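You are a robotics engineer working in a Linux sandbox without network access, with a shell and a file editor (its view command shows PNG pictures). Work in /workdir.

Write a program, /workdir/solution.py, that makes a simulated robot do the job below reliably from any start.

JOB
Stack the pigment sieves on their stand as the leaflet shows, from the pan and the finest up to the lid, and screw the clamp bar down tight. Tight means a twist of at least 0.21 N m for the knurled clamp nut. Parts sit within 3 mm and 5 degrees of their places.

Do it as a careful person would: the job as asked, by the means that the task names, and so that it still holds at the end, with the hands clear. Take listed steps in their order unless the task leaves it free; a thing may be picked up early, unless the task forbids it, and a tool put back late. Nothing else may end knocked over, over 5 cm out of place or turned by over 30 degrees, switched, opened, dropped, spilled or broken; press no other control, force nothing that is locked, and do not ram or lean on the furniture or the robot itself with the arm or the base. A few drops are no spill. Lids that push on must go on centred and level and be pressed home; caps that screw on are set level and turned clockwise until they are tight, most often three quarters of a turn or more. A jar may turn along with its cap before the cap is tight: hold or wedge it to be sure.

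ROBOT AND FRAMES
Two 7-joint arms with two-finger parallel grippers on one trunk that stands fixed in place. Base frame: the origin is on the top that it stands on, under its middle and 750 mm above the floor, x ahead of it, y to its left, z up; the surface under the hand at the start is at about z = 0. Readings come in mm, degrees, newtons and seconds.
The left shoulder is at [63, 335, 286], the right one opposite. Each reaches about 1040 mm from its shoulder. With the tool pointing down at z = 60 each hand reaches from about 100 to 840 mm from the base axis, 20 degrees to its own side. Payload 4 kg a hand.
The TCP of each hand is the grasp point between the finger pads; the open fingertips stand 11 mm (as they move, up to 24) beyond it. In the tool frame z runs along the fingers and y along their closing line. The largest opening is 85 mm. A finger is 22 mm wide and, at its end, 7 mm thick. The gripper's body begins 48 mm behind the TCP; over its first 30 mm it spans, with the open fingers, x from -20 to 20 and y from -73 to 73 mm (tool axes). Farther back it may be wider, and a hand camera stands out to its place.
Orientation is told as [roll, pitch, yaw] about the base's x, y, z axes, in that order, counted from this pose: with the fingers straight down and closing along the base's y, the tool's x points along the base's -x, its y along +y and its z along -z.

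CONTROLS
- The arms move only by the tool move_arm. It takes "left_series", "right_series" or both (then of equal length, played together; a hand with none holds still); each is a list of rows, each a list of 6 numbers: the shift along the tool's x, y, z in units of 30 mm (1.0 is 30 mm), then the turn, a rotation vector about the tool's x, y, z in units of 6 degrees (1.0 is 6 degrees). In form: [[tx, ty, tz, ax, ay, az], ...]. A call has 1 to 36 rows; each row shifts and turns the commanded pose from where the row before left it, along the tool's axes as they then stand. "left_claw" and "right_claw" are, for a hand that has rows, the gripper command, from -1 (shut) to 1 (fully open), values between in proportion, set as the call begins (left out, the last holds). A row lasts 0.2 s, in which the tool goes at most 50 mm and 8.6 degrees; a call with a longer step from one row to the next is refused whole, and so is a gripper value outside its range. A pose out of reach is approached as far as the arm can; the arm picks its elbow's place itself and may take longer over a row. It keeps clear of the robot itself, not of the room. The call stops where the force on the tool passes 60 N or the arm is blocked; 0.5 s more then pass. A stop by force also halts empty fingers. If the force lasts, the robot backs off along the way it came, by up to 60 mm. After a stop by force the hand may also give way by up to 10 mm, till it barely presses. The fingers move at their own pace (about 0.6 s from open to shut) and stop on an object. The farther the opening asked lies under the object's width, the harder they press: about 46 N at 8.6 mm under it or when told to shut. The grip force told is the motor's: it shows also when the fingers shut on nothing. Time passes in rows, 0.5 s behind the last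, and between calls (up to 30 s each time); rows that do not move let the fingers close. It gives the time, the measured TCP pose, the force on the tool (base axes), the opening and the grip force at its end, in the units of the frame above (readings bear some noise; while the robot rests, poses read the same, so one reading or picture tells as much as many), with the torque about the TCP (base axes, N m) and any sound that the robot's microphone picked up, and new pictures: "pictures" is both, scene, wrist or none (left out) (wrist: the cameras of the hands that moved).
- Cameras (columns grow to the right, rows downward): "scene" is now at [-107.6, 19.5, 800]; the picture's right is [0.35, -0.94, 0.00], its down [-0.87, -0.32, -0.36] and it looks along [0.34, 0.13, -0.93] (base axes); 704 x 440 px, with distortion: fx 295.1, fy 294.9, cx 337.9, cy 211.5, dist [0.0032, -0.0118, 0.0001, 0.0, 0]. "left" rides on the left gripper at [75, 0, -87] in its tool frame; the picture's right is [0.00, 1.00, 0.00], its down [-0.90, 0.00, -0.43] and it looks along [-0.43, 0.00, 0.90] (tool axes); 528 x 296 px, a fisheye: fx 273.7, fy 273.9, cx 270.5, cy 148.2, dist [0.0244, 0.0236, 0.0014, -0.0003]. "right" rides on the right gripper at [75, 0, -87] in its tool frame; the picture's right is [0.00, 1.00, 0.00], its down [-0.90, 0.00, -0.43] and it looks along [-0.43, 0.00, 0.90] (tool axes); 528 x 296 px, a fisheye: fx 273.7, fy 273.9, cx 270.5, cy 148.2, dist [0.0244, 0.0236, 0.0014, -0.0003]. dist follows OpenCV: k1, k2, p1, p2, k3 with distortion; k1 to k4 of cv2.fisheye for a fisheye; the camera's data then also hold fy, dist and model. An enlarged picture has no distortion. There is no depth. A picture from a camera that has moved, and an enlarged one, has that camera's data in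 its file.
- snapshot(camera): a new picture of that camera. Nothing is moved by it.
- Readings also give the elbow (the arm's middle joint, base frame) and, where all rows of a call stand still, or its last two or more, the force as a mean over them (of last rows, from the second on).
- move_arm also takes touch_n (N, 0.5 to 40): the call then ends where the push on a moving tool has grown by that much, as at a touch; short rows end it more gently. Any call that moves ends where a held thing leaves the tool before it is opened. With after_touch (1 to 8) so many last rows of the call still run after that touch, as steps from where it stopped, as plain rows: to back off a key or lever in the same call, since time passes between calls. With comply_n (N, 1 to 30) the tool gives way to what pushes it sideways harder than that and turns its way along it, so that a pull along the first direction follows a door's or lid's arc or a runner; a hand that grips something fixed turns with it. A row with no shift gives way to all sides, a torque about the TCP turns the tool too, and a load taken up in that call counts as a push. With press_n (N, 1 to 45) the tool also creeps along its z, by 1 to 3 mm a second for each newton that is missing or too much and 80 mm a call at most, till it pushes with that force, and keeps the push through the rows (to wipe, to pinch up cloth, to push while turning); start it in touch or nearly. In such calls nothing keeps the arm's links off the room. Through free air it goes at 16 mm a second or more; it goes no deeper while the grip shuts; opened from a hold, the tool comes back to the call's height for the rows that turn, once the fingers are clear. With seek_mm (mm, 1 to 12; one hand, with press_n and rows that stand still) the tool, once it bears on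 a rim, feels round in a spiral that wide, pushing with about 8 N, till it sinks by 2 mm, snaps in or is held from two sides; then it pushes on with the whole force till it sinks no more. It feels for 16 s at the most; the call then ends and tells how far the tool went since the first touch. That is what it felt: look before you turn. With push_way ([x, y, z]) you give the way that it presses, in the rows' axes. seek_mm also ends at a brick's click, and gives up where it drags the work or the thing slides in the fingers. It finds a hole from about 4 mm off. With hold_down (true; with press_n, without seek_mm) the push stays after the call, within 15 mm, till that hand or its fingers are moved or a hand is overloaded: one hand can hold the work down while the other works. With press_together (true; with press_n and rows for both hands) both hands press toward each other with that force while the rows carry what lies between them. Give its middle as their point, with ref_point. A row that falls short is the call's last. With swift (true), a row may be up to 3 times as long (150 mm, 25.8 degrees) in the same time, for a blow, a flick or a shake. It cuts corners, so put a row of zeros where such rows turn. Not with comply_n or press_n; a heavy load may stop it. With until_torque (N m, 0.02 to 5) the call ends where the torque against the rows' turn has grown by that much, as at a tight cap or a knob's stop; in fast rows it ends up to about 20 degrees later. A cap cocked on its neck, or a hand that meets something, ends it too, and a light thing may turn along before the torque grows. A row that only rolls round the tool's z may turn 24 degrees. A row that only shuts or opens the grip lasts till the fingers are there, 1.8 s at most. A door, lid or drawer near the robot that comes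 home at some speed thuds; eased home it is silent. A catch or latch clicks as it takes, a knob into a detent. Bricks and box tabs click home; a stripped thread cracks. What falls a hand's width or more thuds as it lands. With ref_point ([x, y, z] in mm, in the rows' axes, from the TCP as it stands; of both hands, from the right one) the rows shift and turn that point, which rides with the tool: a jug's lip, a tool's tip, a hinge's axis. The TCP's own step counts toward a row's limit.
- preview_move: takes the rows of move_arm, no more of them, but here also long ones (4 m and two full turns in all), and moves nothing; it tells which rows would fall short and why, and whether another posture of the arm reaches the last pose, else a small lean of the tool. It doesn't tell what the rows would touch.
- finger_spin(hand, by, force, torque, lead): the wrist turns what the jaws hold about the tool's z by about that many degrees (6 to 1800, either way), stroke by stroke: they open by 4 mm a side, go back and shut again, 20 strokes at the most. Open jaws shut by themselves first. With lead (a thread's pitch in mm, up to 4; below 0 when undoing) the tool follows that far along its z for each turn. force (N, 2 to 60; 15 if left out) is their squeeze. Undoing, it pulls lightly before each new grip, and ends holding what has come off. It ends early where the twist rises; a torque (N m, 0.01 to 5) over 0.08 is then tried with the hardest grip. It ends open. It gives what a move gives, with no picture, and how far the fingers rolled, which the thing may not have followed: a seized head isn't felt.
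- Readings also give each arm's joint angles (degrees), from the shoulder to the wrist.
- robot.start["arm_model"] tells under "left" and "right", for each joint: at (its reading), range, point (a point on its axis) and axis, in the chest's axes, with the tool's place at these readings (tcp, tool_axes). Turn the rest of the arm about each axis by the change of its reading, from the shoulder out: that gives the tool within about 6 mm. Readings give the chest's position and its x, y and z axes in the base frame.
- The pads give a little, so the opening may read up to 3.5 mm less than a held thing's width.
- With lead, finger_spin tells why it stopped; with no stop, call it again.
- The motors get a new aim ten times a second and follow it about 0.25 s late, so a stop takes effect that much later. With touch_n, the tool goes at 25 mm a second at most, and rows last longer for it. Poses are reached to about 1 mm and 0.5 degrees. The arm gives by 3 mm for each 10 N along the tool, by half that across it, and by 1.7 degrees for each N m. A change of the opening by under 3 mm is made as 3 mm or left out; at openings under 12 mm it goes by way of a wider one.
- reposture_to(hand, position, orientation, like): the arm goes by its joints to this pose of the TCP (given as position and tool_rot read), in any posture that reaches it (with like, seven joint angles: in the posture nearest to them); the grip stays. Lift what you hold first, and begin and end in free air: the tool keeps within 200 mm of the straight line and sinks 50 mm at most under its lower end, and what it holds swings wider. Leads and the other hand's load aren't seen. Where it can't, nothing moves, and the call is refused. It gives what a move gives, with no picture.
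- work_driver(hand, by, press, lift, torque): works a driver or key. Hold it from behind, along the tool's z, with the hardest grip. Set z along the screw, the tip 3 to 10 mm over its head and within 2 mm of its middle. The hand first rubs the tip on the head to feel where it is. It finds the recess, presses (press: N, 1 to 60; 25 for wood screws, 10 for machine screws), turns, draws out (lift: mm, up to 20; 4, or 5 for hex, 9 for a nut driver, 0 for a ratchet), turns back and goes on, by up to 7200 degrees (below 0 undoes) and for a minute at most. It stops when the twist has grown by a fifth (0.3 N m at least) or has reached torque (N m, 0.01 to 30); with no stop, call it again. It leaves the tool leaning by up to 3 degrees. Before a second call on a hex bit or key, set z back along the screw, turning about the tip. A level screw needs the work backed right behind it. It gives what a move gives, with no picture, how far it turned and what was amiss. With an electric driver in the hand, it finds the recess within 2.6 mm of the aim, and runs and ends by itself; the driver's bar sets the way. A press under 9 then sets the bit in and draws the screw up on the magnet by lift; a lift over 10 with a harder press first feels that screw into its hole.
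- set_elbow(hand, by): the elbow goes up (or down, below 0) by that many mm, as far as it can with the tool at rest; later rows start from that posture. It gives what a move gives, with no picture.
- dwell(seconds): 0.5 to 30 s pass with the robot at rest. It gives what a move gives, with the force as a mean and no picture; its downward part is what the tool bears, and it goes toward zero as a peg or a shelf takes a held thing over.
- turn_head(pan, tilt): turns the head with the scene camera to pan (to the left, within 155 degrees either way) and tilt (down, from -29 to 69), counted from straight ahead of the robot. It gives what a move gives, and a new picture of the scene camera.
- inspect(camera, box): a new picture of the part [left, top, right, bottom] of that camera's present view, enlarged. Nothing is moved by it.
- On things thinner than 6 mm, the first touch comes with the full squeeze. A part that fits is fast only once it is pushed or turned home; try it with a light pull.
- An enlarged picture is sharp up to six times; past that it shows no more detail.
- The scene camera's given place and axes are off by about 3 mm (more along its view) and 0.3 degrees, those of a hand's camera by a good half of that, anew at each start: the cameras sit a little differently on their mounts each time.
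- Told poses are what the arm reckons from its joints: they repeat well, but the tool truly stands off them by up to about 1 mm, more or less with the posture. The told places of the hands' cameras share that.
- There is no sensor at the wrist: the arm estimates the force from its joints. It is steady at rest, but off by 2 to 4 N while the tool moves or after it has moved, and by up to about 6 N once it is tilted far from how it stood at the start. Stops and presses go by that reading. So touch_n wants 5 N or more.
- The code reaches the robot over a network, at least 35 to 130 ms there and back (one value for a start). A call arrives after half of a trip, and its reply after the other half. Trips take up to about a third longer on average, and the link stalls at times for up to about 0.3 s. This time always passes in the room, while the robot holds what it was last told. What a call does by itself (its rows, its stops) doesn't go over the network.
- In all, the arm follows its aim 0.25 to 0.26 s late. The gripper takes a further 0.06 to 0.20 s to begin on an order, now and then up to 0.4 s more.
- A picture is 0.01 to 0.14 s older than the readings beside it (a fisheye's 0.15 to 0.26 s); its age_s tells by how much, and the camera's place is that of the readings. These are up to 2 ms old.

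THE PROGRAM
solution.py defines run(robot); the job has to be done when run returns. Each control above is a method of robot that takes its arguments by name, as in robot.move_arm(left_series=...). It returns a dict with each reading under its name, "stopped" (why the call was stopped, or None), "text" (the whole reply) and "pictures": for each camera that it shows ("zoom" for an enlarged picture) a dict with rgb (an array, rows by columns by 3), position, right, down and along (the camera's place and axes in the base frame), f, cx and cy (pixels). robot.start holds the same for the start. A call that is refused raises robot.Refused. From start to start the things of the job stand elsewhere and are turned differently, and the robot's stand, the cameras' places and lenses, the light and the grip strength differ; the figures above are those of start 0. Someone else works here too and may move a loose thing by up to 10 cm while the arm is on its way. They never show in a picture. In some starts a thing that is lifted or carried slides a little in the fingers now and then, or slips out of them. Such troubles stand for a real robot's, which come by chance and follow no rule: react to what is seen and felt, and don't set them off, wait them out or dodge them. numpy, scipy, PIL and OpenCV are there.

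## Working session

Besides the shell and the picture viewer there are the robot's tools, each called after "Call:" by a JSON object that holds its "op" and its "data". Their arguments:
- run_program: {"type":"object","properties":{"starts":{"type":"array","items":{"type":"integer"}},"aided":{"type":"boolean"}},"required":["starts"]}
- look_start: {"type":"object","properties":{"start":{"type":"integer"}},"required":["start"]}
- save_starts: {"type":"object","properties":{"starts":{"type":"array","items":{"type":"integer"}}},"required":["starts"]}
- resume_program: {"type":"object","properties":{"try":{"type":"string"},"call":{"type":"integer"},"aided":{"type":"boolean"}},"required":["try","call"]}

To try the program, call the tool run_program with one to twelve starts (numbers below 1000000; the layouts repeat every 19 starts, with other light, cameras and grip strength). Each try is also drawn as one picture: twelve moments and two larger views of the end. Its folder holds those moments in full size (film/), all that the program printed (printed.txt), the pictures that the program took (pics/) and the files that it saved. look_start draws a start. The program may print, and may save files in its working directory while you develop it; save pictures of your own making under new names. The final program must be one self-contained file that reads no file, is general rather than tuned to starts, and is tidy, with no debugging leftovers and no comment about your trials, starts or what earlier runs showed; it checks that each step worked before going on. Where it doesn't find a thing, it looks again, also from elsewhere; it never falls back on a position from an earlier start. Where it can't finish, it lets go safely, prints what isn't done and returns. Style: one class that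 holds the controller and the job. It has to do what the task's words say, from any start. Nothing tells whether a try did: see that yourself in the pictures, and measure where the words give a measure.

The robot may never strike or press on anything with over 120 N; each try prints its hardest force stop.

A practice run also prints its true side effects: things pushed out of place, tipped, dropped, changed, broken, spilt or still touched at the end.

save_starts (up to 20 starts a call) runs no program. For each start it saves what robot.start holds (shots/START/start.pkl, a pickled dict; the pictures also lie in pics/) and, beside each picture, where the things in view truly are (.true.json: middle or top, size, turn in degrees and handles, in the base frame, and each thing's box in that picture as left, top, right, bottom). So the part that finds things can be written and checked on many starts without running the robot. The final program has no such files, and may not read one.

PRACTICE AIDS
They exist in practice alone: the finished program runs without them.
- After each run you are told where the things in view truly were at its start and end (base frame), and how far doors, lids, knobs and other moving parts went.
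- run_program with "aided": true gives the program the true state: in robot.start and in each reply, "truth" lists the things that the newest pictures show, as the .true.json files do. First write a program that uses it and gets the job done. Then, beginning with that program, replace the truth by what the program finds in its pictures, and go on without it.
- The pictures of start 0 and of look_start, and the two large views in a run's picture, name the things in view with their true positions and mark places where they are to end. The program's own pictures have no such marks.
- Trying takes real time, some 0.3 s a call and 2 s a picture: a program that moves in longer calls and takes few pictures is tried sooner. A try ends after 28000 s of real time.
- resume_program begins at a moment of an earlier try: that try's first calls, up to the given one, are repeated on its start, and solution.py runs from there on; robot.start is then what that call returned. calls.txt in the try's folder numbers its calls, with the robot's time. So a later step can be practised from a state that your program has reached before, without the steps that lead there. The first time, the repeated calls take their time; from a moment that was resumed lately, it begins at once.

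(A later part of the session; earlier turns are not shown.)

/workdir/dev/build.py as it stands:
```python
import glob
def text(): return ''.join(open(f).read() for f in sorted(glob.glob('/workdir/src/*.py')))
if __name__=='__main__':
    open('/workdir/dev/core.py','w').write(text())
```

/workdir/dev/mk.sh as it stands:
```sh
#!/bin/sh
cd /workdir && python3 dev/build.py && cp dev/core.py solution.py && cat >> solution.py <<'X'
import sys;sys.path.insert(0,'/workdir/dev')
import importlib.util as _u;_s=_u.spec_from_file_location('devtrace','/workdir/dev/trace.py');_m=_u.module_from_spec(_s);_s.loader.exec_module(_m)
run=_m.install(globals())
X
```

Call:
{"op": "run_program", "data": {"starts": [252,43,48,49,219,249,253,256,145,224,226,250]}}

```text
start 252: the program ran to its end; ended at 23 s after 11 calls; force stops 0; side effects: none; picture: runs/030_start252/film.png
truly, at the start (base frame, mm): steel pan middle [398.0, 186.0, 27.0], turned -37.0 degrees; blue test sieve middle [560.0, -296.0, 25.0], turned 85.0 degrees; green test sieve middle [430.0, 369.0, 22.0], turned 97.0 degrees; yellow test sieve middle [492.0, -197.0, 25.0], turned -36.0 degrees; orange test sieve middle [598.0, 142.0, 25.0], turned -34.0 degrees; red test sieve middle [663.0, -144.0, 22.0], turned -14.0 degrees; sieve lid middle [376.0, -303.0, 22.0], turned 36.0 degrees; clamp bar middle [645.0, -9.0, 17.0], turned 96.0 degrees; knurled clamp nut middle [644.0, 240.0, 18.0], turned 54.0 degrees; knurled clamp nut middle [575.0, 368.0, 12.0], turned 103.0 degrees; sieve stand middle [520.0, 0.0, 110.0], turned 90.0 degrees; pigment sieves work board middle [505.0, 0.0, 5.0], turned 90.0 degrees; pigment sieves leaflet middle [222.0, 8.0, 133.0], turned 85.0 degrees
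truly, at the end (base frame, mm): steel pan middle [398.0, 186.0, 27.0], turned -37.0 degrees; blue test sieve middle [560.0, -296.0, 25.0], turned 85.0 degrees; green test sieve middle [430.0, 369.0, 22.0], turned 97.0 degrees; yellow test sieve middle [492.0, -197.0, 25.0], turned -36.0 degrees; orange test sieve middle [598.0, 142.0, 25.0], turned -34.0 degrees; red test sieve middle [663.0, -144.0, 22.0], turned -14.0 degrees; sieve lid middle [376.0, -303.0, 22.0], turned 36.0 degrees; clamp bar middle [645.0, -9.0, 17.0], turned 96.0 degrees; knurled clamp nut middle [644.0, 240.0, 18.0], turned 54.0 degrees; knurled clamp nut middle [575.0, 368.0, 12.0], turned 103.0 degrees
SURVEY (9, 5, [3, 4, 1, 3, 3, 8, 5, 3, 3, None])
The sieves are stacked and both clamp nuts are tight.

start 43: the program ran to its end; ended at 24 s after 11 calls; force stops 0; side effects: none; picture: runs/030_start43/film.png
truly, at the start (base frame, mm): steel pan middle [398.0, 186.0, 27.0], turned -37.0 degrees; blue test sieve middle [560.0, -296.0, 25.0], turned 85.0 degrees; green test sieve middle [430.0, 369.0, 22.0], turned 97.0 degrees; yellow test sieve middle [492.0, -197.0, 25.0], turned -36.0 degrees; orange test sieve middle [598.0, 142.0, 25.0], turned -34.0 degrees; red test sieve middle [663.0, -144.0, 22.0], turned -14.0 degrees; sieve lid middle [376.0, -303.0, 22.0], turned 36.0 degrees; clamp bar middle [645.0, -9.0, 17.0], turned 96.0 degrees; knurled clamp nut middle [644.0, 240.0, 18.0], turned 54.0 degrees; knurled clamp nut middle [575.0, 368.0, 12.0], turned 103.0 degrees; sieve stand middle [520.0, 0.0, 110.0], turned 90.0 degrees; pigment sieves work board middle [505.0, 0.0, 5.0], turned 90.0 degrees; pigment sieves leaflet middle [222.0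, 8.0, 133.0], turned 85.0 degrees
truly, at the end (base frame, mm): steel pan middle [398.0, 186.0, 27.0], turned -37.0 degrees; blue test sieve middle [560.0, -296.0, 25.0], turned 85.0 degrees; green test sieve middle [430.0, 369.0, 22.0], turned 97.0 degrees; yellow test sieve middle [492.0, -197.0, 25.0], turned -36.0 degrees; orange test sieve middle [598.0, 142.0, 25.0], turned -34.0 degrees; red test sieve middle [663.0, -144.0, 22.0], turned -14.0 degrees; sieve lid middle [376.0, -303.0, 22.0], turned 36.0 degrees; clamp bar middle [645.0, -9.0, 17.0], turned 96.0 degrees; knurled clamp nut middle [644.0, 240.0, 18.0], turned 54.0 degrees; knurled clamp nut middle [575.0, 368.0, 12.0], turned 103.0 degrees
SURVEY (9, 5, [6, 7, 9, 6, 8, 13, 4, 8, 9, None])
The sieves are stacked and both clamp nuts are tight.

start 48: the program ran to its end; ended at 23 s after 11 calls; force stops 0; side effects: none; picture: runs/030_start48/film.png
truly, at the start (base frame, mm): steel pan middle [400.0, -105.0, 27.0], turned 104.0 degrees; blue test sieve middle [601.0, -416.0, 25.0], turned -141.0 degrees; green test sieve middle [667.0, 222.0, 21.0], turned -55.0 degrees; yellow test sieve middle [450.0, -239.0, 25.0], turned 146.0 degrees; orange test sieve middle [615.0, 108.0, 25.0], turned -36.0 degrees; red test sieve middle [598.0, -270.0, 25.0], turned -67.0 degrees; sieve lid middle [461.0, -470.0, 19.0], turned 163.0 degrees; clamp bar middle [663.0, -52.0, 15.0], turned -70.0 degrees; knurled clamp nut middle [553.0, 272.0, 9.0], turned -70.0 degrees; knurled clamp nut middle [409.0, 146.0, 18.0], turned 126.0 degrees; sieve stand middle [520.0, -100.0, 110.0], turned 90.0 degrees; pigment sieves work board middle [505.0, -100.0, 5.0], turned 90.0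 degrees; pigment sieves leaflet middle [219.0, -27.0, 133.0], turned 92.0 degrees
truly, at the end (base frame, mm): steel pan middle [400.0, -105.0, 27.0], turned 104.0 degrees; blue test sieve middle [601.0, -416.0, 25.0], turned -141.0 degrees; green test sieve middle [667.0, 222.0, 21.0], turned -55.0 degrees; yellow test sieve middle [450.0, -239.0, 25.0], turned 146.0 degrees; orange test sieve middle [615.0, 108.0, 25.0], turned -36.0 degrees; red test sieve middle [598.0, -270.0, 25.0], turned -67.0 degrees; sieve lid middle [461.0, -470.0, 19.0], turned 163.0 degrees; clamp bar middle [663.0, -52.0, 15.0], turned -70.0 degrees; knurled clamp nut middle [553.0, 272.0, 9.0], turned -70.0 degrees; knurled clamp nut middle [409.0, 146.0, 18.0], turned 126.0 degrees; wet room sliding door middle [290.0, 723.0, 311.0], slid to 1060.0 (shut 0.0, open 1060.0)
truly, parts that move: wet room sliding door slides from 0 (shut) to 1060 (open) mm: 1060 at the start, 1060 to 1060 on the way, 1060 at the end
SURVEY (10, 10, [4, 6, 5, 5, 4, 5, 9, 4, 2, 6])
The sieves are stacked and both clamp nuts are tight.

start 49: the program ran to its end; ended at 24 s after 11 calls; force stops 0; side effects: none; picture: runs/030_start49/film.png
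truly, at the start (base frame, mm): steel pan middle [415.0, 82.0, 27.0], turned -103.0 degrees; blue test sieve middle [615.0, -249.0, 25.0], turned -123.0 degrees; green test sieve middle [671.0, 188.0, 20.0], turned 169.0 degrees; yellow test sieve middle [403.0, -53.0, 25.0], turned -138.0 degrees; orange test sieve middle [392.0, 340.0, 25.0], turned 57.0 degrees; red test sieve middle [384.0, -171.0, 25.0], turned 78.0 degrees; sieve lid middle [445.0, -265.0, 20.0], turned 22.0 degrees; clamp bar middle [656.0, -46.0, 16.0], turned 47.0 degrees; knurled clamp nut middle [505.0, 337.0, 18.0], turned 72.0 degrees; knurled clamp nut middle [550.0, 434.0, 18.0], turned 105.0 degrees; pigment sieves leaflet middle [212.0, 21.0, 133.0], turned 96.0 degrees; sieve stand middle [520.0, 100.0, 110.0], turned 90.0 degrees; pigment sieves work board middle [505.0, 100.0, 5.0], turned 90.0 degrees
truly, at the end (base frame, mm): steel pan middle [415.0, 82.0, 27.0], turned -103.0 degrees; blue test sieve middle [615.0, -249.0, 25.0], turned -123.0 degrees; green test sieve middle [671.0, 188.0, 20.0], turned 169.0 degrees; yellow test sieve middle [403.0, -53.0, 25.0], turned -138.0 degrees; orange test sieve middle [392.0, 340.0, 25.0], turned 57.0 degrees; red test sieve middle [384.0, -171.0, 25.0], turned 78.0 degrees; sieve lid middle [445.0, -265.0, 20.0], turned 22.0 degrees; clamp bar middle [656.0, -46.0, 16.0], turned 47.0 degrees; knurled clamp nut middle [505.0, 337.0, 18.0], turned 72.0 degrees; knurled clamp nut middle [550.0, 434.0, 18.0], turned 105.0 degrees
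SURVEY (10, 11, [1, 4, 3, 2, 1, 3, 4, 3, 1, 2])
The sieves are stacked and both clamp nuts are tight.

start 219: the program ran to its end; ended at 24 s after 11 calls; force stops 0; side effects: none; picture: runs/030_start219/film.png
truly, at the start (base frame, mm): steel pan middle [400.0, -105.0, 27.0], turned 104.0 degrees; blue test sieve middle [601.0, -416.0, 25.0], turned -141.0 degrees; green test sieve middle [667.0, 222.0, 21.0], turned -55.0 degrees; yellow test sieve middle [450.0, -239.0, 25.0], turned 146.0 degrees; orange test sieve middle [615.0, 108.0, 25.0], turned -36.0 degrees; red test sieve middle [598.0, -270.0, 25.0], turned -67.0 degrees; sieve lid middle [461.0, -470.0, 19.0], turned 163.0 degrees; clamp bar middle [663.0, -52.0, 15.0], turned -70.0 degrees; knurled clamp nut middle [553.0, 272.0, 9.0], turned -70.0 degrees; knurled clamp nut middle [409.0, 146.0, 18.0], turned 126.0 degrees; sieve stand middle [520.0, -100.0, 110.0], turned 90.0 degrees; pigment sieves leaflet middle [219.0, -27.0, 133.0], turned 92.0 degrees; pigment sieves work board middle [505.0, -100.0, 5.0], turned 90.0 degrees
truly, at the end (base frame, mm): steel pan middle [400.0, -105.0, 27.0], turned 104.0 degrees; blue test sieve middle [601.0, -416.0, 25.0], turned -141.0 degrees; green test sieve middle [667.0, 222.0, 21.0], turned -55.0 degrees; yellow test sieve middle [450.0, -239.0, 25.0], turned 146.0 degrees; orange test sieve middle [615.0, 108.0, 25.0], turned -36.0 degrees; red test sieve middle [598.0, -270.0, 25.0], turned -67.0 degrees; sieve lid middle [461.0, -470.0, 19.0], turned 163.0 degrees; clamp bar middle [663.0, -52.0, 15.0], turned -70.0 degrees; knurled clamp nut middle [553.0, 272.0, 9.0], turned -70.0 degrees; knurled clamp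 nut middle [409.0, 146.0, 18.0], turned 126.0 degrees; wet room sliding door middle [290.0, 723.0, 311.0], slid to 1060.0 (shut 0.0, open 1060.0)
truly, parts that move: wet room sliding door slides from 0 (shut) to 1060 (open) mm: 1060 at the start, 1060 to 1060 on the way, 1060 at the end
SURVEY (10, 10, [4, 7, 4, 4, 4, 5, 5, 5, 4, 10])
The sieves are stacked and both clamp nuts are tight.

start 249: the program ran to its end; ended at 23 s after 11 calls; force stops 0; side effects: none; picture: runs/030_start249/film.png
truly, at the start (base frame, mm): steel pan middle [387.0, 191.0, 27.0], turned 138.0 degrees; blue test sieve middle [599.0, -251.0, 25.0], turned 1.0 degrees; green test sieve middle [413.0, 343.0, 25.0], turned 39.0 degrees; yellow test sieve middle [397.0, 74.0, 25.0], turned -55.0 degrees; orange test sieve middle [663.0, -91.0, 22.0], turned 91.0 degrees; red test sieve middle [594.0, -180.0, 25.0], turned -82.0 degrees; sieve lid middle [509.0, -367.0, 20.0], turned -169.0 degrees; clamp bar middle [602.0, 1.0, 17.0], turned -89.0 degrees; knurled clamp nut middle [494.0, 353.0, 18.0], turned -162.0 degrees; knurled clamp nut middle [596.0, 274.0, 18.0], turned -126.0 degrees; sieve stand middle [520.0, 0.0, 110.0], turned 90.0 degrees; pigment sieves leaflet middle [198.0, -54.0, 133.0], turned 88.0 degrees; pigment sieves work board middle [505.0, 0.0, 5.0], turned 90.0 degrees
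truly, at the end (base frame, mm): steel pan middle [387.0, 191.0, 27.0], turned 138.0 degrees; blue test sieve middle [599.0, -251.0, 25.0], turned 1.0 degrees; green test sieve middle [413.0, 343.0, 25.0], turned 39.0 degrees; yellow test sieve middle [397.0, 74.0, 25.0], turned -55.0 degrees; orange test sieve middle [663.0, -91.0, 22.0], turned 91.0 degrees; red test sieve middle [594.0, -180.0, 25.0], turned -82.0 degrees; sieve lid middle [509.0, -367.0, 20.0], turned -169.0 degrees; clamp bar middle [602.0, 1.0, 17.0], turned -89.0 degrees; knurled clamp nut middle [494.0, 353.0, 18.0], turned -162.0 degrees; knurled clamp nut middle [596.0, 274.0, 18.0], turned -126.0 degrees
SURVEY (10, 2, [5, 5, 8, 5, 10, 4, 4, 7, 8, 7])
The sieves are stacked and both clamp nuts are tight.

start 253: the program ran to its end; ended at 24 s after 11 calls; force stops 0; side effects: none; picture: runs/030_start253/film.png
truly, at the start (base frame, mm): steel pan middle [400.0, 67.0, 27.0], turned 129.0 degrees; blue test sieve middle [612.0, -257.0, 25.0], turned -119.0 degrees; green test sieve middle [634.0, 285.0, 25.0], turned -21.0 degrees; yellow test sieve middle [392.0, -116.0, 25.0], turned 67.0 degrees; orange test sieve middle [644.0, 14.0, 25.0], turned -61.0 degrees; red test sieve middle [426.0, -233.0, 25.0], turned -180.0 degrees; sieve lid middle [411.0, -333.0, 22.0], turned 58.0 degrees; clamp bar middle [670.0, 151.0, 13.0], turned -70.0 degrees; knurled clamp nut middle [526.0, 183.0, 18.0], turned -14.0 degrees; knurled clamp nut middle [440.0, 253.0, 18.0], turned 37.0 degrees; sieve stand middle [520.0, 0.0, 110.0], turned 90.0 degrees; pigment sieves work board middle [505.0, 0.0, 5.0], turned 90.0 degrees; pigment sieves leaflet middle [203.0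, -15.0, 133.0], turned 87.0 degrees
truly, at the end (base frame, mm): steel pan middle [400.0, 67.0, 27.0], turned 129.0 degrees; blue test sieve middle [612.0, -257.0, 25.0], turned -119.0 degrees; green test sieve middle [634.0, 285.0, 25.0], turned -21.0 degrees; yellow test sieve middle [392.0, -116.0, 25.0], turned 67.0 degrees; orange test sieve middle [644.0, 14.0, 25.0], turned -61.0 degrees; red test sieve middle [426.0, -233.0, 25.0], turned -180.0 degrees; sieve lid middle [411.0, -333.0, 22.0], turned 58.0 degrees; clamp bar middle [670.0, 151.0, 13.0], turned -70.0 degrees; knurled clamp nut middle [526.0, 183.0, 18.0], turned -14.0 degrees; knurled clamp nut middle [440.0, 253.0, 18.0], turned 37.0 degrees
SURVEY (10, 6, [5, 8, 6, 5, 6, 6, 5, 8, 6, 5])
The sieves are stacked and both clamp nuts are tight.

start 256: the program ran to its end; ended at 23 s after 11 calls; force stops 0; side effects: none; picture: runs/030_start256/film.png
truly, at the start (base frame, mm): steel pan middle [398.0, 106.0, 27.0], turned 6.0 degrees; blue test sieve middle [610.0, -305.0, 25.0], turned -103.0 degrees; green test sieve middle [666.0, 304.0, 21.0], turned 147.0 degrees; yellow test sieve middle [444.0, -129.0, 25.0], turned 11.0 degrees; orange test sieve middle [663.0, 97.0, 22.0], turned 152.0 degrees; red test sieve middle [519.0, -295.0, 25.0], turned -111.0 degrees; sieve lid middle [618.0, -202.0, 22.0], turned -121.0 degrees; clamp bar middle [648.0, -41.0, 17.0], turned 116.0 degrees; knurled clamp nut middle [630.0, 178.0, 18.0], turned -106.0 degrees; knurled clamp nut middle [340.0, 271.0, 14.0], turned -85.0 degrees; sieve stand middle [520.0, 0.0, 110.0], turned 90.0 degrees; pigment sieves work board middle [505.0, 0.0, 5.0], turned 90.0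 degrees; pigment sieves leaflet middle [195.0, 40.0, 133.0], turned 90.0 degrees
truly, at the end (base frame, mm): steel pan middle [398.0, 106.0, 27.0], turned 6.0 degrees; blue test sieve middle [610.0, -305.0, 25.0], turned -103.0 degrees; green test sieve middle [666.0, 304.0, 21.0], turned 147.0 degrees; yellow test sieve middle [444.0, -129.0, 25.0], turned 11.0 degrees; orange test sieve middle [663.0, 97.0, 22.0], turned 152.0 degrees; red test sieve middle [519.0, -295.0, 25.0], turned -111.0 degrees; sieve lid middle [618.0, -202.0, 22.0], turned -121.0 degrees; clamp bar middle [648.0, -41.0, 17.0], turned 116.0 degrees; knurled clamp nut middle [630.0, 178.0, 18.0], turned -106.0 degrees; knurled clamp nut middle [340.0, 271.0, 14.0], turned -85.0 degrees
SURVEY (10, 9, [4, 4, 10, 3, 11, 3, 3, 5, 4, 7])
The sieves are stacked and both clamp nuts are tight.

start 145: the program ran to its end; ended at 24 s after 11 calls; force stops 0; side effects: none; picture: runs/030_start145/film.png
truly, at the start (base frame, mm): steel pan middle [402.0, 43.0, 27.0], turned 67.0 degrees; blue test sieve middle [618.0, -305.0, 25.0], turned 165.0 degrees; green test sieve middle [650.0, 271.0, 25.0], turned 110.0 degrees; yellow test sieve middle [485.0, -198.0, 25.0], turned -119.0 degrees; orange test sieve middle [555.0, 171.0, 25.0], turned -106.0 degrees; red test sieve middle [545.0, -385.0, 25.0], turned -92.0 degrees; sieve lid middle [394.0, -297.0, 22.0], turned 87.0 degrees; clamp bar middle [631.0, -151.0, 17.0], turned 90.0 degrees; knurled clamp nut middle [557.0, 321.0, 9.0], turned 153.0 degrees; knurled clamp nut middle [457.0, 325.0, 7.0], turned -85.0 degrees; sieve stand middle [520.0, -50.0, 110.0], turned 90.0 degrees; pigment sieves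 work board middle [505.0, -50.0, 5.0], turned 90.0 degrees; pigment sieves leaflet middle [220.0, 39.0, 133.0], turned 93.0 degrees
truly, at the end (base frame, mm): steel pan middle [402.0, 43.0, 27.0], turned 67.0 degrees; blue test sieve middle [618.0, -305.0, 25.0], turned 165.0 degrees; green test sieve middle [650.0, 271.0, 25.0], turned 110.0 degrees; yellow test sieve middle [485.0, -198.0, 25.0], turned -119.0 degrees; orange test sieve middle [555.0, 171.0, 25.0], turned -106.0 degrees; red test sieve middle [545.0, -385.0, 25.0], turned -92.0 degrees; sieve lid middle [394.0, -297.0, 22.0], turned 87.0 degrees; clamp bar middle [631.0, -151.0, 17.0], turned 90.0 degrees; knurled clamp nut middle [557.0, 321.0, 9.0], turned 153.0 degrees; knurled clamp nut middle [457.0, 325.0, 7.0], turned -85.0 degrees; wet room sliding door middle [290.0, 773.0, 311.0], slid to 1060.0 (shut 0.0, open 1060.0)
truly, parts that move: wet room sliding door slides from 0 (shut) to 1060 (open) mm: 1060 at the start, 1060 to 1060 on the way, 1060 at the end
SURVEY (10, 12, [5, 8, 4, 7, 6, 7, 6, 7, 10, 11])
The sieves are stacked and both clamp nuts are tight.

start 224: the program ran to its end; ended at 24 s after 11 calls; force stops 0; side effects: none; picture: runs/030_start224/film.png
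truly, at the start (base frame, mm): steel pan middle [516.0, 141.0, 27.0], turned 176.0 degrees; blue test sieve middle [688.0, -279.0, 14.0], turned -22.0 degrees; green test sieve middle [628.0, 203.0, 25.0], turned 107.0 degrees; yellow test sieve middle [421.0, -27.0, 25.0], turned -12.0 degrees; orange test sieve middle [513.0, 290.0, 25.0], turned 113.0 degrees; red test sieve middle [440.0, -420.0, 22.0], turned 167.0 degrees; sieve lid middle [537.0, -247.0, 22.0], turned -87.0 degrees; clamp bar middle [651.0, -32.0, 17.0], turned 126.0 degrees; knurled clamp nut middle [369.0, 221.0, 18.0], turned 74.0 degrees; knurled clamp nut middle [397.0, 293.0, 18.0], turned 27.0 degrees; sieve stand middle [520.0, -50.0, 110.0], turned 90.0 degrees; pigment sieves work board middle [505.0, -50.0, 5.0], turned 90.0 degrees; pigment sieves leaflet middle [208.0, 10.0, 133.0], turned 96.0 degrees
truly, at the end (base frame, mm): steel pan middle [516.0, 141.0, 27.0], turned 176.0 degrees; blue test sieve middle [688.0, -279.0, 14.0], turned -22.0 degrees; green test sieve middle [628.0, 203.0, 25.0], turned 107.0 degrees; yellow test sieve middle [421.0, -27.0, 25.0], turned -12.0 degrees; orange test sieve middle [513.0, 290.0, 25.0], turned 113.0 degrees; red test sieve middle [440.0, -420.0, 22.0], turned 167.0 degrees; sieve lid middle [537.0, -247.0, 22.0], turned -87.0 degrees; clamp bar middle [651.0, -32.0, 17.0], turned 126.0 degrees; knurled clamp nut middle [369.0, 221.0, 18.0], turned 74.0 degrees; knurled clamp nut middle [397.0, 293.0, 18.0], turned 27.0 degrees; wet room sliding door middle [290.0, 773.0, 311.0], slid to 1060.0 (shut 0.0, open 1060.0)
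truly, parts that move: wet room sliding door slides from 0 (shut) to 1060 (open) mm: 1060 at the start, 1060 to 1060 on the way, 1060 at the end
SURVEY (10, 15, [11, 18, 13, 11, 10, 13, 13, 15, 9, 9])
The sieves are stacked and both clamp nuts are tight.

start 226: the program ran to its end; ended at 25 s after 11 calls; force stops 0; side effects: none; picture: runs/030_start226/film.png
truly, at the start (base frame, mm): steel pan middle [465.0, 110.0, 27.0], turned -107.0 degrees; blue test sieve middle [693.0, -259.0, 14.0], turned 93.0 degrees; green test sieve middle [562.0, 89.0, 25.0], turned -177.0 degrees; yellow test sieve middle [397.0, -236.0, 25.0], turned -9.0 degrees; orange test sieve middle [490.0, 294.0, 25.0], turned 103.0 degrees; red test sieve middle [472.0, -417.0, 23.0], turned -124.0 degrees; sieve lid middle [620.0, -231.0, 22.0], turned 84.0 degrees; clamp bar middle [620.0, -50.0, 17.0], turned 90.0 degrees; knurled clamp nut middle [423.0, 320.0, 10.0], turned -71.0 degrees; knurled clamp nut middle [627.0, 76.0, 18.0], turned 99.0 degrees; sieve stand middle [520.0, -50.0, 110.0], turned 90.0 degrees; pigment sieves work board middle [505.0, -50.0, 5.0], turned 90.0 degrees; pigment sieves leaflet middle [203.0, 11.0, 133.0], turned 95.0 degrees
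truly, at the end (base frame, mm): steel pan middle [465.0, 110.0, 27.0], turned -107.0 degrees; blue test sieve middle [693.0, -259.0, 14.0], turned 93.0 degrees; green test sieve middle [562.0, 89.0, 25.0], turned -177.0 degrees; yellow test sieve middle [397.0, -236.0, 25.0], turned -9.0 degrees; orange test sieve middle [490.0, 294.0, 25.0], turned 103.0 degrees; red test sieve middle [472.0, -417.0, 23.0], turned -124.0 degrees; sieve lid middle [620.0, -231.0, 22.0], turned 84.0 degrees; clamp bar middle [620.0, -50.0, 17.0], turned 90.0 degrees; knurled clamp nut middle [423.0, 320.0, 10.0], turned -71.0 degrees; knurled clamp nut middle [627.0, 76.0, 18.0], turned 99.0 degrees; wet room sliding door middle [290.0, 773.0, 311.0], slid to 1060.0 (shut 0.0, open 1060.0)
truly, parts that move: wet room sliding door slides from 0 (shut) to 1060 (open) mm: 1060 at the start, 1060 to 1060 on the way, 1060 at the end
SURVEY (10, 17, [6, 7, 6, 6, 6, 7, 6, 6, 6, 7])
The sieves are stacked and both clamp nuts are tight.

start 250: the program ran to its end; ended at 22 s after 11 calls; force stops 0; side effects: none; picture: runs/030_start250/film.png
truly, at the start (base frame, mm): steel pan middle [361.0, 8.0, 27.0], turned -97.0 degrees; blue test sieve middle [231.0, 469.0, 25.0], turned 72.0 degrees; green test sieve middle [321.0, -121.0, 25.0], turned 30.0 degrees; yellow test sieve middle [444.0, 248.0, 25.0], turned 10.0 degrees; orange test sieve middle [210.0, -31.0, 25.0], turned -149.0 degrees; red test sieve middle [364.0, 499.0, 25.0], turned -81.0 degrees; sieve lid middle [182.0, 307.0, 18.0], turned 70.0 degrees; clamp bar middle [185.0, 116.0, 15.0], turned -10.0 degrees; knurled clamp nut middle [419.0, -225.0, 7.0], turned -63.0 degrees;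 knurled clamp nut middle [184.0, -100.0, 10.0], turned -12.0 degrees; pigment sieves leaflet middle [638.0, 167.0, 133.0], turned -95.0 degrees; sieve stand middle [330.0, 150.0, 110.0], turned -90.0 degrees; pigment sieves work board middle [345.0, 150.0, 5.0], turned -90.0 degrees
truly, at the end (base frame, mm): steel pan middle [361.0, 8.0, 27.0], turned -97.0 degrees; blue test sieve middle [231.0, 469.0, 25.0], turned 72.0 degrees; green test sieve middle [321.0, -121.0, 25.0], turned 30.0 degrees; yellow test sieve middle [444.0, 248.0, 25.0], turned 10.0 degrees; orange test sieve middle [210.0, -31.0, 25.0], turned -149.0 degrees; red test sieve middle [364.0, 499.0, 25.0], turned -81.0 degrees; sieve lid middle [182.0, 307.0, 18.0], turned 70.0 degrees; clamp bar middle [185.0, 116.0, 15.0], turned -10.0 degrees; knurled clamp nut middle [419.0, -225.0, 7.0], turned -63.0 degrees; knurled clamp nut middle [184.0, -100.0, 10.0], turned -12.0 degrees; wet room sliding door middle [560.0, -673.0, 311.0], slid to 1060.0 (shut 0.0, open 1060.0); pigment sieves leaflet middle [638.0, 167.0, 133.0], turned -95.0 degrees
truly, parts that move: wet room sliding door slides from 0 (shut) to 1060 (open) mm: 1060 at the start, 1060 to 1060 on the way, 1060 at the end
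SURVEY (9, 3, [3, None, 4, 3, 3, 2, 2, 3, 7, 10])
The sieves are stacked and both clamp nuts are tight.
```

```bash
cd /workdir && echo '{}' > dev/cfg.json && sh dev/mk.sh; df -h /workdir | tail -1
```

```text
/dev/vda        252G  7.9G   74G  10% /
```

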